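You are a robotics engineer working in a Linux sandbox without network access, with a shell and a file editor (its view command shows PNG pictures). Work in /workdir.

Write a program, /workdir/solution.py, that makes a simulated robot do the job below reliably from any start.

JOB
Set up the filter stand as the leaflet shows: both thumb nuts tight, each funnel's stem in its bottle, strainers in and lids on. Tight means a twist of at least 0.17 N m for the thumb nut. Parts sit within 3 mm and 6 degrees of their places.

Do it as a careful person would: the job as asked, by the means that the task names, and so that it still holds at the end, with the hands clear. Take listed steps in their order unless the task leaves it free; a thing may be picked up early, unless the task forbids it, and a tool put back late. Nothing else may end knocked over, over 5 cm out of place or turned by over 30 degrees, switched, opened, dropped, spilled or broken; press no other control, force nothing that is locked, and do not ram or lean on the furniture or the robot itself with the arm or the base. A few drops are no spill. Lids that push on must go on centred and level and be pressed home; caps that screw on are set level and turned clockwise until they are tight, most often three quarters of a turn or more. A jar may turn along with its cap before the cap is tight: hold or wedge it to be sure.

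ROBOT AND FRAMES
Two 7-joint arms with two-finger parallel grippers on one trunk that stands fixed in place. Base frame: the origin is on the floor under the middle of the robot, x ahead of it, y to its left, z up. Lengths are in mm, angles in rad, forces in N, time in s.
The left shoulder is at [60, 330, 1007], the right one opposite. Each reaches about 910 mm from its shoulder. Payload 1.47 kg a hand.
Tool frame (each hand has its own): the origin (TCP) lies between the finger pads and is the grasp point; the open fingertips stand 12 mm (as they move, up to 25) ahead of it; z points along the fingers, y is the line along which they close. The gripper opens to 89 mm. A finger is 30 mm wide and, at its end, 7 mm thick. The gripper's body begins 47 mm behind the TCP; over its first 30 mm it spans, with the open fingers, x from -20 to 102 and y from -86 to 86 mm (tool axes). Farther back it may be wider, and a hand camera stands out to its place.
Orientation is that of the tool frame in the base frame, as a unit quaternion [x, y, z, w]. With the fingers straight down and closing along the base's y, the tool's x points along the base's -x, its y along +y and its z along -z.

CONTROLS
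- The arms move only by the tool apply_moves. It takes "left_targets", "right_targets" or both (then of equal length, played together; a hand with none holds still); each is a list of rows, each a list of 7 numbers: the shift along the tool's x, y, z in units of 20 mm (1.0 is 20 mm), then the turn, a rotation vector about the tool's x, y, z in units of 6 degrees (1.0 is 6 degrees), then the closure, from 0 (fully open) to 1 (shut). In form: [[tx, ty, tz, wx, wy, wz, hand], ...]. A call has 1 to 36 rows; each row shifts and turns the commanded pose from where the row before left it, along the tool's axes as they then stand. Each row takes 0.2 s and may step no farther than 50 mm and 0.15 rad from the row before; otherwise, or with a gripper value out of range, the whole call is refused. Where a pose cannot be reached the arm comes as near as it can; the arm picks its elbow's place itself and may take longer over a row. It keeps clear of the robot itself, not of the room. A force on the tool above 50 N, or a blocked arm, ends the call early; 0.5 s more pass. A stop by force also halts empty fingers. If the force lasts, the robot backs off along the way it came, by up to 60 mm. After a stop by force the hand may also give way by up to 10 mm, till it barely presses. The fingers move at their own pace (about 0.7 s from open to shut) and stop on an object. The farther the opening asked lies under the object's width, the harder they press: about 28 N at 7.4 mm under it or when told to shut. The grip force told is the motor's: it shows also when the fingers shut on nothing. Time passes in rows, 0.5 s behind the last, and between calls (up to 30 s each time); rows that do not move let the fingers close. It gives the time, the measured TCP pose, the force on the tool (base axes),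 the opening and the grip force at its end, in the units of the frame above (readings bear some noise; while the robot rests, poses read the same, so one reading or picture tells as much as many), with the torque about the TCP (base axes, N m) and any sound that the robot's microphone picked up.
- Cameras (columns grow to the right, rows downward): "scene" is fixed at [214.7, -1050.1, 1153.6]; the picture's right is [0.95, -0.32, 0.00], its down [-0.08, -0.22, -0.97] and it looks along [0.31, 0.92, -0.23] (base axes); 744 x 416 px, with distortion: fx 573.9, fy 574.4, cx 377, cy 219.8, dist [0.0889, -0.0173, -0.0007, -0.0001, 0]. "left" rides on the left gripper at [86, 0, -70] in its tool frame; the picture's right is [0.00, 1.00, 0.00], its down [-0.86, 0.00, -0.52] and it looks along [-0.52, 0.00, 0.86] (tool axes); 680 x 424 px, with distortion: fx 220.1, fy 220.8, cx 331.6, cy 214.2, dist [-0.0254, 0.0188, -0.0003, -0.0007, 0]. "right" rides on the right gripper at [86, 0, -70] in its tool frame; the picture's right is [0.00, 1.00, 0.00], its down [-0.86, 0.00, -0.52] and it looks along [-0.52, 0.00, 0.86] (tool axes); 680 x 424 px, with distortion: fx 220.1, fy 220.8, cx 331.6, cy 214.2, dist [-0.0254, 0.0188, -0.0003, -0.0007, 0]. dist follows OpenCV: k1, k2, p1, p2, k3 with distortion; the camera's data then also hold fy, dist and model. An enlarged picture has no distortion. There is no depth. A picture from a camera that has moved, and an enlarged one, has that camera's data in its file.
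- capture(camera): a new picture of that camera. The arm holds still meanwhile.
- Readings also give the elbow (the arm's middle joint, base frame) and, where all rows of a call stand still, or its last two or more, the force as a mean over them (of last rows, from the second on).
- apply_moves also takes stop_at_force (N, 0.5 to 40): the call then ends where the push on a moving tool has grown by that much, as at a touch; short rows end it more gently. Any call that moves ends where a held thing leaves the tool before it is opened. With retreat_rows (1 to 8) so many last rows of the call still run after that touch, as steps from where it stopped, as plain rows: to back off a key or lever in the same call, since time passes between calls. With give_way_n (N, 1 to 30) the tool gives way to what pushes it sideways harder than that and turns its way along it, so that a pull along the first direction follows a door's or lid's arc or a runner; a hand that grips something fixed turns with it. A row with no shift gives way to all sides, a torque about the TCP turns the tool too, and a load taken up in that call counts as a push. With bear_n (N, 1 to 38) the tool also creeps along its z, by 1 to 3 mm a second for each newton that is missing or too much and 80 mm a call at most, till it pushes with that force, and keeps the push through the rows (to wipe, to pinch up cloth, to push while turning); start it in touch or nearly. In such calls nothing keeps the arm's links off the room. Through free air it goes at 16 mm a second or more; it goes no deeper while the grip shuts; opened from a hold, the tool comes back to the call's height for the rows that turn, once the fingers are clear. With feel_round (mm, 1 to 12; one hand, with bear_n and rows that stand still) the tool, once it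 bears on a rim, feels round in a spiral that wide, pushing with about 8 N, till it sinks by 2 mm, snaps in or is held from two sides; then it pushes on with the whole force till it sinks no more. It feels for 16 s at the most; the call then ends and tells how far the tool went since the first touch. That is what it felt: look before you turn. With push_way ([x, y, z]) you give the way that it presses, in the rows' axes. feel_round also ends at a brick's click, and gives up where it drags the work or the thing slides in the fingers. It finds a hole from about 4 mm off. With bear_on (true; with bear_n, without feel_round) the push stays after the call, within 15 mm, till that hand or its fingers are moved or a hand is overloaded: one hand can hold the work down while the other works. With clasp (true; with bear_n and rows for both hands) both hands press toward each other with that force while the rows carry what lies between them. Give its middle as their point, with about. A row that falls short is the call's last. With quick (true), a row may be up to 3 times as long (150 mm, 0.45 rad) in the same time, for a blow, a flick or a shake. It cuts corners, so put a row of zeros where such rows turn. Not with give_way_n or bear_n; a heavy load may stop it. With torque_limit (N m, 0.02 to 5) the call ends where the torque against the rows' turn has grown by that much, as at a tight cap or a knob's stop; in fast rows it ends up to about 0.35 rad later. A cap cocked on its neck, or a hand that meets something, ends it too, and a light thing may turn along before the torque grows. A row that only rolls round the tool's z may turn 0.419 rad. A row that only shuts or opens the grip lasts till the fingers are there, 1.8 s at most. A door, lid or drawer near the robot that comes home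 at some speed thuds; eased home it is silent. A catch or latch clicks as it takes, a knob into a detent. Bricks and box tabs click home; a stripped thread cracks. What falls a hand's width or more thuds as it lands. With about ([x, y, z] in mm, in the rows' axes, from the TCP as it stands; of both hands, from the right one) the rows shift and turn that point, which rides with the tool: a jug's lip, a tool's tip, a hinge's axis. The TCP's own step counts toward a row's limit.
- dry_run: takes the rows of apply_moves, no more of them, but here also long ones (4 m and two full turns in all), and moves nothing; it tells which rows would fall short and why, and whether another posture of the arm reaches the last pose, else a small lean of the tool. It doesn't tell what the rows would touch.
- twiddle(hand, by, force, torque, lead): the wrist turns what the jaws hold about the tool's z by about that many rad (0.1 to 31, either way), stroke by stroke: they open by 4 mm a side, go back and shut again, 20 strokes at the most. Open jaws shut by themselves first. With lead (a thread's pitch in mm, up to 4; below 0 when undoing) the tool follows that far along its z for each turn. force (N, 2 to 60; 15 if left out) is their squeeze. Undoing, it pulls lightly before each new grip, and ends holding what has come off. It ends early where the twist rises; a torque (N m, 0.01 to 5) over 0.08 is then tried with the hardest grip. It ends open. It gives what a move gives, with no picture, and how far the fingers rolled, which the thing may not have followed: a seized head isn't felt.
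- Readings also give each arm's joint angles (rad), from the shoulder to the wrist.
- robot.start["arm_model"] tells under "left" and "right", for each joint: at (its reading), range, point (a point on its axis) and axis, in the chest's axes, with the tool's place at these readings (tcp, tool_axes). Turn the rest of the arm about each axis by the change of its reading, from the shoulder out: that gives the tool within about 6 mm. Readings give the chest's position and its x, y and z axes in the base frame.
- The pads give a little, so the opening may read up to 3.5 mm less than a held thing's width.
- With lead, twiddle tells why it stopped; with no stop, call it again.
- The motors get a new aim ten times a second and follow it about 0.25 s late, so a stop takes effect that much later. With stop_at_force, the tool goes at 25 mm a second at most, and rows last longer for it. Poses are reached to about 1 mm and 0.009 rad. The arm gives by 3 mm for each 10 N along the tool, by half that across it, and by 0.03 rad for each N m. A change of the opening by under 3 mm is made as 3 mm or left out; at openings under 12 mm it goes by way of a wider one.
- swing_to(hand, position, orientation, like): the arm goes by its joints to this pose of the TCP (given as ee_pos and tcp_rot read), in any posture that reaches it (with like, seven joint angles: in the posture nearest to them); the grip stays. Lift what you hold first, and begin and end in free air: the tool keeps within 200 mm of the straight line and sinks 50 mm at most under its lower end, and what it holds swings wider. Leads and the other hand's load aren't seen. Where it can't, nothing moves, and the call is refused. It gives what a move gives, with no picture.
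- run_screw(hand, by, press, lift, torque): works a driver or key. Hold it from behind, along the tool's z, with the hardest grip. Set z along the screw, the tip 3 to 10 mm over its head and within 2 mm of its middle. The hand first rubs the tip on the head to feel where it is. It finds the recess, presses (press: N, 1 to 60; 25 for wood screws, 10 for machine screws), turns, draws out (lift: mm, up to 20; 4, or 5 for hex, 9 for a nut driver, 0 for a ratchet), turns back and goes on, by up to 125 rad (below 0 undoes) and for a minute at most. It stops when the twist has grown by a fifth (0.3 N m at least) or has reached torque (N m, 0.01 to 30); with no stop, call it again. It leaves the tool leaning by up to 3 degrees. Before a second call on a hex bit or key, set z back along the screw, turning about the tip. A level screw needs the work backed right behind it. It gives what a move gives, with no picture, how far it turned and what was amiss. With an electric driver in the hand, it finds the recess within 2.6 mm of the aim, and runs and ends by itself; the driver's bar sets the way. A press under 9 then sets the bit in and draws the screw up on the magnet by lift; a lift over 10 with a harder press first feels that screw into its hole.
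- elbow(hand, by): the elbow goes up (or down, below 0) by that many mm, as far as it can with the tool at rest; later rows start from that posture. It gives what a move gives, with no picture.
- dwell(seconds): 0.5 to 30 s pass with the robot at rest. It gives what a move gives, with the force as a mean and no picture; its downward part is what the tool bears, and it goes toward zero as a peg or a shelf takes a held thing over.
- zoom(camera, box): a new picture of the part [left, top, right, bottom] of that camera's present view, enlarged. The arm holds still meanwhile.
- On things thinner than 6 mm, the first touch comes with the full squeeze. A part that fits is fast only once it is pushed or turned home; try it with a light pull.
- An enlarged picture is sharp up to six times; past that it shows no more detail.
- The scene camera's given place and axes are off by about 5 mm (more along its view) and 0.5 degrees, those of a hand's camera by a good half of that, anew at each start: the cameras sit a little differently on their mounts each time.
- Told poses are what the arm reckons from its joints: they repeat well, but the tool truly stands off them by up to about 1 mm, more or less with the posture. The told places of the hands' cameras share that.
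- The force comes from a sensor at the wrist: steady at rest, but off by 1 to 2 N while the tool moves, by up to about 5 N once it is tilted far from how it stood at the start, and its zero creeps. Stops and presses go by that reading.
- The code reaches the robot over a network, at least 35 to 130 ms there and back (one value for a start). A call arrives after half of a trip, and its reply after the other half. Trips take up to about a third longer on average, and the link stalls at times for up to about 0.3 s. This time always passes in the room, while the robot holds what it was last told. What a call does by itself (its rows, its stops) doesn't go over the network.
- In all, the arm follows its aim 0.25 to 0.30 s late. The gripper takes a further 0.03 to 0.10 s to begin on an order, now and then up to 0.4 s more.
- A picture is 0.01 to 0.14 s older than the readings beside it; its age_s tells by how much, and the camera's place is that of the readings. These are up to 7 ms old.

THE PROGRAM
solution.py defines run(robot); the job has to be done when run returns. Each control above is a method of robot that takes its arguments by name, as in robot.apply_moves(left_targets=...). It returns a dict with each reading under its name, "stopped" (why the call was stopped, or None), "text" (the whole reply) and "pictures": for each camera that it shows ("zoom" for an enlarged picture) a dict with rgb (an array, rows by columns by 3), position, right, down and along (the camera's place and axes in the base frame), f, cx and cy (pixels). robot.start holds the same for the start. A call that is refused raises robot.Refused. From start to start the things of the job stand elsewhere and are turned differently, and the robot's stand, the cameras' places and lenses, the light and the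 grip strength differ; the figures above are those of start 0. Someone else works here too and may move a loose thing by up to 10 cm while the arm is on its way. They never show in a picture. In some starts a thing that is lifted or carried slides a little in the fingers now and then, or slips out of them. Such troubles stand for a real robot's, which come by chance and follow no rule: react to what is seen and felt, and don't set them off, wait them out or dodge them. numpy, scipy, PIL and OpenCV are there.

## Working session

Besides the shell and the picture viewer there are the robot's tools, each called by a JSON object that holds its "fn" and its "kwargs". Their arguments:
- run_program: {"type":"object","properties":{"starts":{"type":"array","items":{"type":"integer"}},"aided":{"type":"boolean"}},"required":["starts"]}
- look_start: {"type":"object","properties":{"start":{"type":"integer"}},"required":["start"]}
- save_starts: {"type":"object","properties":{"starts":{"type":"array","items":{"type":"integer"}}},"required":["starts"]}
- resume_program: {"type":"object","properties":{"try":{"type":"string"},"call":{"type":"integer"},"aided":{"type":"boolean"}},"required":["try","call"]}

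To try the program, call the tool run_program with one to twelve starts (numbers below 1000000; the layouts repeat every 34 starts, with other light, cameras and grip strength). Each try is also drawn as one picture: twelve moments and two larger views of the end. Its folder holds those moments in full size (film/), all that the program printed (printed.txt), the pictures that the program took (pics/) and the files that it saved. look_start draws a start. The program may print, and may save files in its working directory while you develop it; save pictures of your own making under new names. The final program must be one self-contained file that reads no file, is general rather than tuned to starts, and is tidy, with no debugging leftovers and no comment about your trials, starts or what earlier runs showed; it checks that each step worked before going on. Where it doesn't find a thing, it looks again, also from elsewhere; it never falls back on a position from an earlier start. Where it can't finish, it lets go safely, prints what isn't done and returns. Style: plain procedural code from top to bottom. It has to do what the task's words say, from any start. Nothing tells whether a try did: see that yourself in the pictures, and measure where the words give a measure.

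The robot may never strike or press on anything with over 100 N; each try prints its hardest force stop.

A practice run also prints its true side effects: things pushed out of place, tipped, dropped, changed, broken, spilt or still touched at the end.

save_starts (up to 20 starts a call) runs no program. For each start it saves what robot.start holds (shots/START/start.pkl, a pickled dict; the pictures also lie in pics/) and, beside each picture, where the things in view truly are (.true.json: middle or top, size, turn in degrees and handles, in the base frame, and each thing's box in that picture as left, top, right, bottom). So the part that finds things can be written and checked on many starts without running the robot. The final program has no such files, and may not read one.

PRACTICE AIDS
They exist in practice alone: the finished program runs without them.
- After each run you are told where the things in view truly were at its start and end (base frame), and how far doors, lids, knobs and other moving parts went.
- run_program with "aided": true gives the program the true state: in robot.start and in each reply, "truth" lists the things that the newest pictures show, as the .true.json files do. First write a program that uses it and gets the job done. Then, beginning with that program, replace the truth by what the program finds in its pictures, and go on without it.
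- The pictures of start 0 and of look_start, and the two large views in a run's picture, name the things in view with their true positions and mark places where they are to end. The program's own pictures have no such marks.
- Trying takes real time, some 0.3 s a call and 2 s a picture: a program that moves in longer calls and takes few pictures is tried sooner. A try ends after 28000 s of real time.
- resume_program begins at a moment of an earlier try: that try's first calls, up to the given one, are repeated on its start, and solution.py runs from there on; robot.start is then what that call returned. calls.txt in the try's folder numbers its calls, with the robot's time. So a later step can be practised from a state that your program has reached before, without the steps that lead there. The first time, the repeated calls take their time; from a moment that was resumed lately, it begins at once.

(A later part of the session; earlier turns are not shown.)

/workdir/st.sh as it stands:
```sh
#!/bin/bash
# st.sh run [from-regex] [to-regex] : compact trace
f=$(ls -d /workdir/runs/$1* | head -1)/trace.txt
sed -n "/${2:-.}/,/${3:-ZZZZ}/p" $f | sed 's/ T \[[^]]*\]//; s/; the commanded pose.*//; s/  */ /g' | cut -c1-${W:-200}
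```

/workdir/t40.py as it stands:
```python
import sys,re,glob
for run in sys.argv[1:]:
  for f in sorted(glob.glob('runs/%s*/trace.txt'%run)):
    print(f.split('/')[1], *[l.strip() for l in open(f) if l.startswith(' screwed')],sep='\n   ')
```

{"fn": "run_program", "kwargs": {"starts": [140,141,142,143]}}

```text
start 140: the program ran to its end; ended at 1078 s after 647 calls; force stops 0; side effects: none; picture: runs/037_start140/film.png
truly, at the start (base frame, mm): filter stand base middle [621.0, -33.0, 752.0], turned 85.0 degrees; funnel bridge middle [437.0, -52.0, 755.0], turned -89.0 degrees; square post middle [598.0, -215.0, 831.0], turned -52.0 degrees; catch bottle middle [421.0, -258.0, 786.0], turned -139.0 degrees; plastic funnel middle [629.0, 221.0, 791.0], turned -85.0 degrees; cone strainer middle [522.0, 22.0, 765.0], turned -3.0 degrees; strainer lid middle [375.0, 280.0, 754.0], turned 18.0 degrees; square post middle [635.0, -262.0, 831.0], turned -52.0 degrees; catch bottle middle [504.0, -399.0, 786.0], turned -178.0 degrees; plastic funnel middle [351.0, 29.0, 781.0], turned 50.0 degrees; cone strainer middle [660.0, 309.0, 765.0], turned 177.0 degrees; strainer lid middle [411.0, 167.0, 754.0], turned -122.0 degrees; thumb nut middle [561.0, -244.0, 772.0], turned -52.0 degrees; thumb nut middle [598.0, -291.0, 772.0], turned -52.0 degrees; post block middle [599.0, -252.0, 756.0], turned -52.0 degrees; citrus feed bottle middle [575.0, -505.0, 795.0], turned -90.0 degrees
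truly, at the end (base frame, mm): filter stand base middle [621.0, -33.0, 752.0], turned 85.0 degrees; funnel bridge middle [622.0, -33.0, 899.0], turned -94.0 degrees; square post middle [628.0, 55.0, 831.0], turned 85.0 degrees; catch bottle middle [625.0, 4.0, 804.0], turned -113.0 degrees; plastic funnel middle [625.0, 4.0, 878.0], turned -150.0 degrees; cone strainer middle [624.0, 3.0, 904.0], turned -21.0 degrees; strainer lid middle [619.0, -69.0, 938.0], turned -1.0 degrees; square post middle [614.0, -120.0, 831.0], turned -5.0 degrees; catch bottle middle [618.0, -68.0, 804.0], turned -120.0 degrees; plastic funnel middle [619.0, -68.0, 878.0], turned 90.0 degrees; cone strainer middle [619.0, -68.0, 904.0], turned -154.0 degrees; strainer lid middle [625.0, 3.0, 938.0], turned -171.0 degrees; thumb nut middle [628.0, 55.0, 911.0], turned 3.0 degrees; thumb nut middle [615.0, -120.0, 911.0], turned 3.0 degrees; citrus feed bottle middle [575.0, -505.0, 795.0], turned -90.0 degrees; tube connector middle [407.0, -491.0, 746.0], turned 180.0 degrees
@567 With a strainer: the strainer is out of the fingers.
@573 found strainer [661. 306. 767.] lean 0
@643 The filter stand is set up.

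start 141: the program ran to its end; ended at 1143 s after 725 calls; force stops 0; side effects: none; picture: runs/037_start141/film.png
truly, at the start (base frame, mm): filter stand base middle [570.0, -34.0, 752.0], turned -79.0 degrees; funnel bridge middle [436.0, -5.0, 756.0], turned -81.0 degrees; square post middle [678.0, -227.0, 831.0], turned -82.0 degrees; catch bottle middle [516.0, -211.0, 786.0], turned -46.0 degrees; plastic funnel middle [711.0, 12.0, 781.0], turned -16.0 degrees; cone strainer middle [768.0, 288.0, 765.0], turned 162.0 degrees; strainer lid middle [418.0, 331.0, 754.0], turned -177.0 degrees; square post middle [687.0, -287.0, 831.0], turned -82.0 degrees; catch bottle middle [430.0, -195.0, 786.0], turned -42.0 degrees; plastic funnel middle [474.0, 207.0, 781.0], turned 23.0 degrees; cone strainer middle [715.0, 125.0, 765.0], turned 83.0 degrees; strainer lid middle [632.0, 388.0, 754.0], turned -108.0 degrees; thumb nut middle [632.0, -233.0, 772.0], turned -82.0 degrees; thumb nut middle [640.0, -293.0, 772.0], turned -82.0 degrees; funnel rack middle [610.0, 250.0, 779.0], turned -90.0 degrees; tube connector middle [420.0, -463.0, 746.0], turned 180.0 degrees
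truly, at the end (base frame, mm): filter stand base middle [570.0, -34.0, 752.0], turned -79.0 degrees; funnel bridge middle [570.0, -34.0, 899.0], turned -78.0 degrees; square post middle [588.0, -121.0, 831.0], turned -169.0 degrees; catch bottle middle [578.0, -69.0, 804.0], turned -35.0 degrees; plastic funnel middle [578.0, -69.0, 878.0], turned -50.0 degrees; cone strainer middle [564.0, -1.0, 904.0], turned 175.0 degrees; strainer lid middle [577.0, -69.0, 938.0], turned 104.0 degrees; square post middle [553.0, 52.0, 831.0], turned 9.0 degrees; catch bottle middle [564.0, 1.0, 804.0], turned -16.0 degrees; plastic funnel middle [564.0, 0.0, 878.0], turned -55.0 degrees; cone strainer middle [577.0, -69.0, 904.0], turned -160.0 degrees; strainer lid middle [564.0, -1.0, 938.0], turned -97.0 degrees; thumb nut middle [588.0, -121.0, 911.0], turned -40.0 degrees; thumb nut middle [553.0, 52.0, 911.0], turned -23.0 degrees; tube connector middle [420.0, -463.0, 746.0], turned 180.0 degrees; tube connector middle [457.0, -441.0, 746.0], turned 180.0 degrees
@721 The filter stand is set up.

start 142: the program ran to its end; ended at 1055 s after 664 calls; force stops 0; side effects: none; picture: runs/037_start142/film.png
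truly, at the start (base frame, mm): filter stand base middle [577.0, 82.0, 752.0], turned -79.0 degrees; funnel bridge middle [385.0, 165.0, 746.0], turned 92.0 degrees; square post middle [658.0, -139.0, 831.0], turned -102.0 degrees; catch bottle middle [492.0, -203.0, 786.0], turned -72.0 degrees; plastic funnel middle [719.0, 153.0, 781.0], turned -154.0 degrees; cone strainer middle [814.0, 398.0, 765.0], turned -110.0 degrees; strainer lid middle [484.0, 398.0, 754.0], turned 167.0 degrees; square post middle [645.0, -197.0, 831.0], turned -102.0 degrees; catch bottle middle [477.0, -99.0, 786.0], turned 71.0 degrees; plastic funnel middle [535.0, 511.0, 781.0], turned 125.0 degrees; cone strainer middle [570.0, 310.0, 803.0], turned -90.0 degrees; strainer lid middle [474.0, 290.0, 754.0], turned -82.0 degrees; thumb nut middle [612.0, -129.0, 772.0], turned -102.0 degrees; thumb nut middle [599.0, -187.0, 772.0], turned -102.0 degrees; post block middle [630.0, -163.0, 756.0], turned -102.0 degrees; bridge rest middle [450.0, 100.0, 745.0], turned -90.0 degrees
truly, at the end (base frame, mm): filter stand base middle [577.0, 82.0, 752.0], turned -79.0 degrees; funnel bridge middle [577.0, 82.0, 899.0], turned 101.0 degrees; square post middle [594.0, -4.0, 831.0], turned -79.0 degrees; catch bottle middle [569.0, 119.0, 804.0], turned -1.0 degrees; plastic funnel middle [584.0, 47.0, 878.0], turned 127.0 degrees; cone strainer middle [570.0, 117.0, 904.0], turned -142.0 degrees; strainer lid middle [570.0, 117.0, 938.0], turned 133.0 degrees; square post middle [560.0, 168.0, 831.0], turned -80.0 degrees; catch bottle middle [585.0, 48.0, 804.0], turned 26.0 degrees; plastic funnel middle [570.0, 117.0, 878.0], turned 56.0 degrees; cone strainer middle [584.0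, 46.0, 904.0], turned -124.0 degrees; strainer lid middle [585.0, 46.0, 938.0], turned -142.0 degrees; thumb nut middle [594.0, -4.0, 911.0], turned -58.0 degrees; thumb nut middle [560.0, 168.0, 911.0], turned -41.0 degrees; tube connector middle [420.0, -363.0, 746.0], turned 180.0 degrees; amber feed bottle middle [625.0, -435.0, 795.0], turned -90.0 degrees
@149 With a bridge: the bridge is out of the fingers.
@157 found bridge [383. 165. 745.] lean 6
@157 With a bridge: no grip reaches the bridge and its place.
@161 found bridge [383. 165. 744.] lean 7
@161 With a bridge: no grip reaches the bridge and its place.
@165 found bridge [383. 165. 744.] lean 7
@165 With a bridge: no grip reaches the bridge and its place.
@169 found bridge [383. 165. 744.] lean 7
@169 With a bridge: no grip reaches the bridge and its place.
@173 found bridge [383. 165. 745.] lean 7
@173 With a bridge: no grip reaches the bridge and its place.
@177 found bridge [384. 165. 745.] lean 0
@660 The filter stand is set up.

start 143: the program ran to its end; ended at 1148 s after 715 calls; force stops 0; side effects: none; picture: runs/037_start143/film.png
truly, at the start (base frame, mm): filter stand base middle [707.0, 41.0, 752.0], turned 128.0 degrees; funnel bridge middle [533.0, -15.0, 756.0], turned -91.0 degrees; square post middle [678.0, -218.0, 831.0], turned -75.0 degrees; catch bottle middle [788.0, -139.0, 786.0], turned 42.0 degrees; plastic funnel middle [490.0, 297.0, 781.0], turned 69.0 degrees; cone strainer middle [833.0, 403.0, 765.0], turned 49.0 degrees; strainer lid middle [672.0, 399.0, 754.0], turned -4.0 degrees; square post middle [693.0, -276.0, 831.0], turned -75.0 degrees; catch bottle middle [542.0, -198.0, 786.0], turned 74.0 degrees; plastic funnel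 middle [488.0, 193.0, 781.0], turned 163.0 degrees; cone strainer middle [582.0, 300.0, 765.0], turned 176.0 degrees; strainer lid middle [569.0, 218.0, 754.0], turned -89.0 degrees; thumb nut middle [632.0, -230.0, 772.0], turned -75.0 degrees; thumb nut middle [647.0, -288.0, 772.0], turned -75.0 degrees; bridge rest middle [533.0, -15.0, 745.0], turned -91.0 degrees; post block middle [664.0, -252.0, 756.0], turned -75.0 degrees
truly, at the end (base frame, mm): filter stand base middle [708.0, 41.0, 752.0], turned 128.0 degrees; funnel bridge middle [707.0, 41.0, 899.0], turned -52.0 degrees; square post middle [762.0, -28.0, 831.0], turned 38.0 degrees; catch bottle middle [730.0, 13.0, 804.0], turned 81.0 degrees; plastic funnel middle [685.0, 70.0, 878.0], turned 18.0 degrees; cone strainer middle [684.0, 70.0, 904.0], turned 13.0 degrees; strainer lid middle [685.0, 70.0, 938.0], turned -27.0 degrees; square post middle [653.0, 110.0, 831.0], turned -54.0 degrees; catch bottle middle [686.0, 68.0, 804.0], turned 68.0 degrees; plastic funnel middle [729.0, 13.0, 878.0], turned -158.0 degrees; cone strainer middle [729.0, 13.0, 904.0], turned -160.0 degrees; strainer lid middle [730.0, 13.0, 938.0], turned -82.0 degrees; thumb nut middle [762.0, -28.0, 911.0], turned -66.0 degrees; thumb nut middle [653.0, 110.0, 911.0], turned -52.0 degrees; tube connector middle [520.0, -463.0, 746.0], turned 180.0 degrees; tube connector middle [557.0, -441.0, 746.0], turned 180.0 degrees
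@684 With a lid: no clear way for the left hand.
@690 found lid [670. 397. 751.] lean 1
@711 The filter stand is set up.
```

```bash
cd /workdir && python3 t40.py 037; W=170 ./st.sh 037_start142 '===== bridge' '#162 ' | cut -c1-170; echo; W=200 ./st.sh 037_start143 '#676 ' '#700 ' | cut -c1-200
```

```text
037_start140
   screwed: calls 129 tilt 16 firm (at call, peak, force) [(303, 0.29)]
   screwed: calls 120 tilt 0 firm (at call, peak, force) [(445, 0.28)]
037_start141
   screwed: calls 129 tilt 1 firm (at call, peak, force) [(289, 0.28)]
   screwed: calls 127 tilt 0 firm (at call, peak, force) [(435, 0.28)]
037_start142
   screwed: calls 128 tilt 1 firm (at call, peak, force) [(322, 0.28)]
   screwed: calls 140 tilt 17 firm (at call, peak, force) [(497, 0.27)]
037_start143
   screwed: calls 143 tilt 41 firm (at call, peak, force) [(295, 0.27)]
   screwed: calls 187 tilt 32 firm (at call, peak, force) [(350, 0.05), (502, 0.28)]
===== bridge -1 @132 real 196 cpu 15 rss 314
 grip left w 58 tilt 0 along 0 head -88 -79 from [381.59 163.8 740.63] r[ 4.29 4.26 91.7 ] rest None 1.2s
 #133 174s travel r 2 [556.3, 168.7, 973.2] F [-1.0, 0.5, 0.2] w 23.1 0.0 Ey -165 J [ 0.8 0.7 0. 1.1 -0.2 1.1 0.7] 
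 #134 176s swing r 0 [607.1, -221.0, 1066.5] F [-0.2, 0.1, 0.5] w 23.1 0.0 Ey -306 J [ 0.2 0.2 -0. 1.6 -0.1 1.3 0.2] 
 #135 178s swing r 0 [419.8, -470.6, 1099.9] F [-0.3, 0.0, 0.1] w 23.1 0.1 Ey -316 J [-0.4 -0.3 -0. 2. -0. 1.5 -0.4] 
 #136 178s travel r 2 [419.7, -469.6, 1100.3] F [-0.2, -0.3, 0.3] w 23.1 0.0 Ey -317 J [-0.4 -0.3 -0. 2. -0. 1.5 -0.4] 
 #137 180s travel l 2 [480.7, 300.0, 1400.1] F [-0.4, 0.0, -0.8] w 74.0 0.0 Ey 208 J [-0.6 -0.8 0.4 2. 0.7 0.7 -0.4] 
 #138 181s swing l 0 [513.8, 238.1, 1136.2] F [-0.2, 0.1, -0.5] w 74.0 0.0 Ey 312 J [-0.1 -0.5 0.2 2.2 0.4 0.8 -0.8] 
 #139 183s swing l 0 [387.2, 163.9, 881.7] F [-0.1, -0.1, -0.3] w 74.0 0.0 Ey 328 J [ 0.5 -0.2 -0. 2.5 0. 0.9 -1.1] 
 #140 184s travel l 5 [387.9, 164.1, 805.0] F [-0.2, -0.1, -0.3] w 74.0 0.0 Ey 304 J [ 0.4 0. 0. 2.5 0.1 0.7 -1.1] 
 fit67 @141 seen_loose bridge [383.94 165.32 740.13] r[-0.34 -0.41 91.82] d [ 2.3 1.5 -0.5] s 0.50 w 0.49
 #142 186s take l 3 [384.0, 165.3, 779.9] F [-0.2, 0.0, -0.5] w 74.0 0.0 Ey 301 J [ 0.5 0. 0. 2.6 -0. 0.5 -1.1] 
 #143 187s take l 5 [385.9, 165.1, 765.8] F [0.2, 0.7, 5.0] w 74.8 2.2 Ey 295 J [ 0.5 0.1 0. 2.6 -0. 0.4 -1.1] 
 fit68 @144 seen_loose bridge [383.98 165.34 739.98] r[ 0.06 -0.14 91.83] d [ 0. 0. -0.1] s 0.46 w 0.45
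 #145 189s settle l 2 [386.3, 165.0, 765.8] F [0.3, 0.2, 5.0] w 74.8 1.9 Ey 295 J [ 0.5 0.1 0. 2.6 -0. 0.4 -1. ] 
 #146 190s settle l 2 [386.8, 164.9, 765.9] F [1.1, 2.2, 6.9] w 75.1 3.5 Ey 295 J [ 0.5 0.1 0. 2.6 -0. 0.4 -1.1] 
 #147 191s settle l 2 [386.4, 164.8, 765.9] F [1.5, 1.7, 8.6] w 75.7 3.7 Ey 295 J [ 0.5 0.1 0. 2.6 -0. 0.4 -1.1] 
 #148 192s set_opening l 4 [388.8, 163.4, 772.6] F [-1.5, 4.2, 23.8] w 56.0 21.1 Ey 297 J [ 0.5 0.1 0. 2.6 -0. 0.4 -1. ] 
 #149 194s move_on l 3 [382.7, 165.5, 778.3] F [-0.3, 0.1, -0.6] w 48.4 0.0 Ey 300 J [ 0.5 0. 0. 2.6 0. 0.5 -1.1] ['stopped in row 3 (left hand): the held thing left the 
!! With a bridge: the bridge is out of the fingers.
 #150 195s set_opening l 2 [382.8, 165.5, 778.3] F [0.0, 0.0, -0.4] w 55.2 0.0 Ey 300 J [ 0.5 0. 0. 2.6 0. 0.5 -1.1] 
 #151 196s free_hand l 6 [382.9, 165.6, 838.4] F [-0.3, 0.1, -0.7] w 55.2 0.0 Ey 323 J [ 0.5 -0.1 0. 2.6 0. 0.7 -1.1] 
== search @151 bridge [382.2 167.81 745.85] r[ 1.98 1.13 91.82]
 #152 200s travel l 13 [419.3, 97.1, 1060.2] F [-0.1, 0.0, -0.6] w 88.8 0.0 Ey 334 J [ 0.2 -0.6 0.4 2.4 0.1 0.8 0.2] 
 #154 201s travel l 2 [419.2, 97.3, 1059.8] F [-0.1, 0.0, -0.6] w 88.8 0.0 Ey 334 J [ 0.2 -0.6 0.4 2.4 0.1 0.8 0.2] 
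 #155 202s swing l 0 [419.7, 237.4, 1060.3] F [-0.2, -0.1, -0.4] w 88.8 0.0 Ey 239 J [-0.4 -0.9 0.5 2.6 0.5 0.9 -0.3] 
 #156 203s travel l 2 [420.0, 238.2, 1060.1] F [-0.2, -0.2, -0.4] w 88.8 0.1 Ey 239 J [-0.4 -0.9 0.5 2.6 0.5 0.9 -0.3] 
 match69 @157 bridge [382. 168.] s 0.44 (array([383., 165., 745.]), 6) 1s
!! found bridge [383. 165. 745.] lean 6
!! With a bridge: no grip reaches the bridge and its place.
== search @157 bridge [382.67 165.31 739.25] r[ 5.73 4.44 91.48]
 #158 207s travel l 6 [421.2, 95.0, 1059.9] F [-0.1, 0.0, -0.6] w 88.8 0.2 Ey 245 J [-0.3 -0.7 0.8 2.4 0.5 0.9 -0.1] 
 #160 209s travel l 6 [419.3, 235.5, 1059.4] F [-0.3, -0.2, -0.4] w 88.8 0.0 Ey 242 J [-0.3 -0.9 0.5 2.6 0.5 0.9 -0.3] 
 match70 @161 bridge [383. 165.] s 0.46 (array([383., 165., 744.]), 7) 1s
!! found bridge [383. 165. 744.] lean 7
!! With a bridge: no grip reaches the bridge and its place.
== search @161 bridge [382.55 165.25 738.45] r[ 6.02 4.53 91.44]
 #162 212s travel l 6 [420.6, 94.6, 1060.8] F [-0.4, -0.2, -0.5] w 88.8 0.0 Ey 243 J [-0.3 -0.7 0.8 2.4 0.6 0.9 -0.1] 

 #676 1097s settle r 2 [725.0, 11.2, 966.0] F [-1.3, -0.8, -0.7] w 13.7 17.1 Ey -232 J [ 0.4 0.7 0.1 1.2 -0.1 0.8 0.1] 
 #677 1098s settle r 2 [724.0, 11.7, 966.2] F [-1.3, -0.7, -0.5] w 13.7 16.9 Ey -232 J [ 0.4 0.7 0.1 1.2 -0.1 0.8 0.1] 
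 #678 1099s settle r 2 [725.1, 11.1, 966.2] F [-1.3, -0.5, -0.6] w 13.7 17.0 Ey -233 J [ 0.4 0.7 0.1 1.2 -0.1 0.8 0.1] 
 #679 1100s set_opening r 3 [725.1, 11.1, 966.2] F [-1.1, -0.6, -0.6] w 22.8 0.0 Ey -233 J [ 0.4 0.7 0.1 1.2 -0.1 0.8 0.1] 
 #680 1101s let_go r 3 [724.4, 11.6, 984.1] F [-1.0, -0.4, -0.6] w 22.8 0.1 Ey -234 J [ 0.4 0.7 0.1 1.2 -0.1 0.9 0.1] 
 #681 1102s look_back r 2 [724.4, 11.3, 1004.0] F [-1.3, -0.6, -0.5] w 22.8 0.2 Ey -234 J [ 0.4 0.7 0.1 1.1 -0.1 0.9 0.1] 
 fit158 @682 look_back bridge [706.22 40.23 892.5 ] r[ 0. 0. 128.33] d [-0.3 0.4 0. ] s 0.29 w 0.24
 fit159 @683 look_back lid [729.19 11.65 923.2 ] r[0. 0. 7.74] d [1. 1. 0.] s 0.64 w 0.44
 fit160 @683 look_back lid [729.05 11.61 922.74] r[-0.08 0.32 7.74] d [ 0.9 1. -0.5] s 0.66 w 0.45
 offcentre lid [ 0.64 -0.34 0. ] 0.7
===== lid 1 @683 real 1254 cpu 33 rss 312
 grip left w 14 tilt 8 along 0 head -90 -22 from [670.13 396.54 740. ] r[0. 0. 0.] rest None 0.7s
 #684 1108s travel r 21 [420.6, -469.9, 1100.0] F [-0.7, -0.3, -0.6] w 22.8 0.1 Ey -341 J [-0.1 -0.3 -0.3 2. -0.1 1.5 -0.3] 
!! With a lid: no clear way for the left hand.
== search @684 lid [670.13 396.54 740. ] r[0. 0. 0.]
 #685 1110s travel l 2 [479.9, 299.8, 1400.7] F [3.6, 2.1, 0.6] w 88.9 0.0 Ey 243 J [-0.4 -0.8 0.3 2. 0.5 0.6 -0.3] 
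 #686 1112s swing l 0 [590.8, 180.7, 1061.4] F [1.8, 1.1, -0.1] w 88.9 0.0 Ey 319 J [ 0.2 -0.1 0.1 2.1 -0.1 0.7 0.2] 
 #687 1114s travel l 2 [588.9, 179.1, 1058.4] F [1.9, 1.0, 0.2] w 88.9 0.2 Ey 319 J [ 0.2 -0.1 0.1 2.1 -0.1 0.7 0.2] 
 #689 1116s travel l 6 [589.5, 320.2, 1060.1] F [1.6, 1.0, 0.5] w 88.9 0.0 Ey 332 J [ 0.1 -0.2 -0. 2.1 -0. 0.7 0. ] 
 match161 @690 lid [670. 397.] s 0.40 (array([670., 397., 751.]), 1) 2s
!! found lid [670. 397. 751.] lean 1
 grip left w 14 tilt 16 along 0 head -0 -22 from [669.9 396.66 738.13] r[-0.67 -0.45 -0. ] rest None 0.9s
 #691 1120s travel l 2 [589.6, 319.7, 1060.0] F [1.6, 1.1, 0.6] w 29.6 0.1 Ey 332 J [ 0.1 -0.2 -0. 2.1 -0. 0.7 0. ] 
 #692 1121s swing l 0 [668.0, 397.0, 888.6] F [1.5, 0.8, -0.1] w 29.6 0.1 Ey 293 J [ 0.4 0.4 -0.6 1.9 0.4 0.7 -0.4] 
 #693 1123s travel l 5 [666.7, 399.0, 817.9] F [1.3, 0.7, 0.1] w 29.6 0.1 Ey 293 J [ 0.3 0.5 -0.5 1.9 0.6 0.5 -0.5] 
 fit162 @694 seen_loose lid [670.15 396.84 738.13] r[-0.67 -0.45 -0. ] d [0.3 0.2 0. ] s 0.57 w 0.39
 fit163 @694 seen_loose lid [670.37 396.89 739.2 ] r[-0.36 0.19 -0. ] d [0.5 0.2 1.1] s 0.72 w 0.53
 #695 1124s take l 2 [667.6, 397.4, 800.3] F [0.8, 0.9, -0.1] w 29.6 0.1 Ey 290 J [ 0.3 0.6 -0.4 1.9 0.6 0.5 -0.5] 
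 #696 1126s take l 5 [668.8, 397.7, 781.0] F [1.0, 0.4, 0.4] w 29.6 0.1 Ey 292 J [ 0.3 0.6 -0.4 1.9 0.6 0.5 -0.5] 
 fit164 @697 seen_loose lid [670.39 397.22 739.2 ] r[-0.36 0.19 -0. ] d [0. 0.3 0. ] s 0.69 w 0.46
 fit165 @697 seen_loose lid [670.28 397.3 738.98] r[-0.07 0.29 -0. ] d [-0.1 0.4 -0.2] s 0.70 w 0.46
 #698 1128s set_opening l 4 [668.8, 397.6, 781.2] F [0.9, 0.4, 0.5] w 14.1 17.4 Ey 292 J [ 0.3 0.6 -0.4 1.9 0.6 0.5 -0.5] 
 #699 1129s move_on l 3 [668.7, 397.1, 799.0] F [0.5, 0.7, -0.2] w 14.1 16.9 Ey 291 J [ 0.3 0.6 -0.4 1.9 0.6 0.5 -0.5] 
 #700 1133s travel l 17 [662.6, 75.5, 996.5] F [0.5, 0.2, 0.2] w 14.1 16.7 Ey 232 J [ 0.8 0.4 -0.4 1.5 0.2 1. -0.1] 
```

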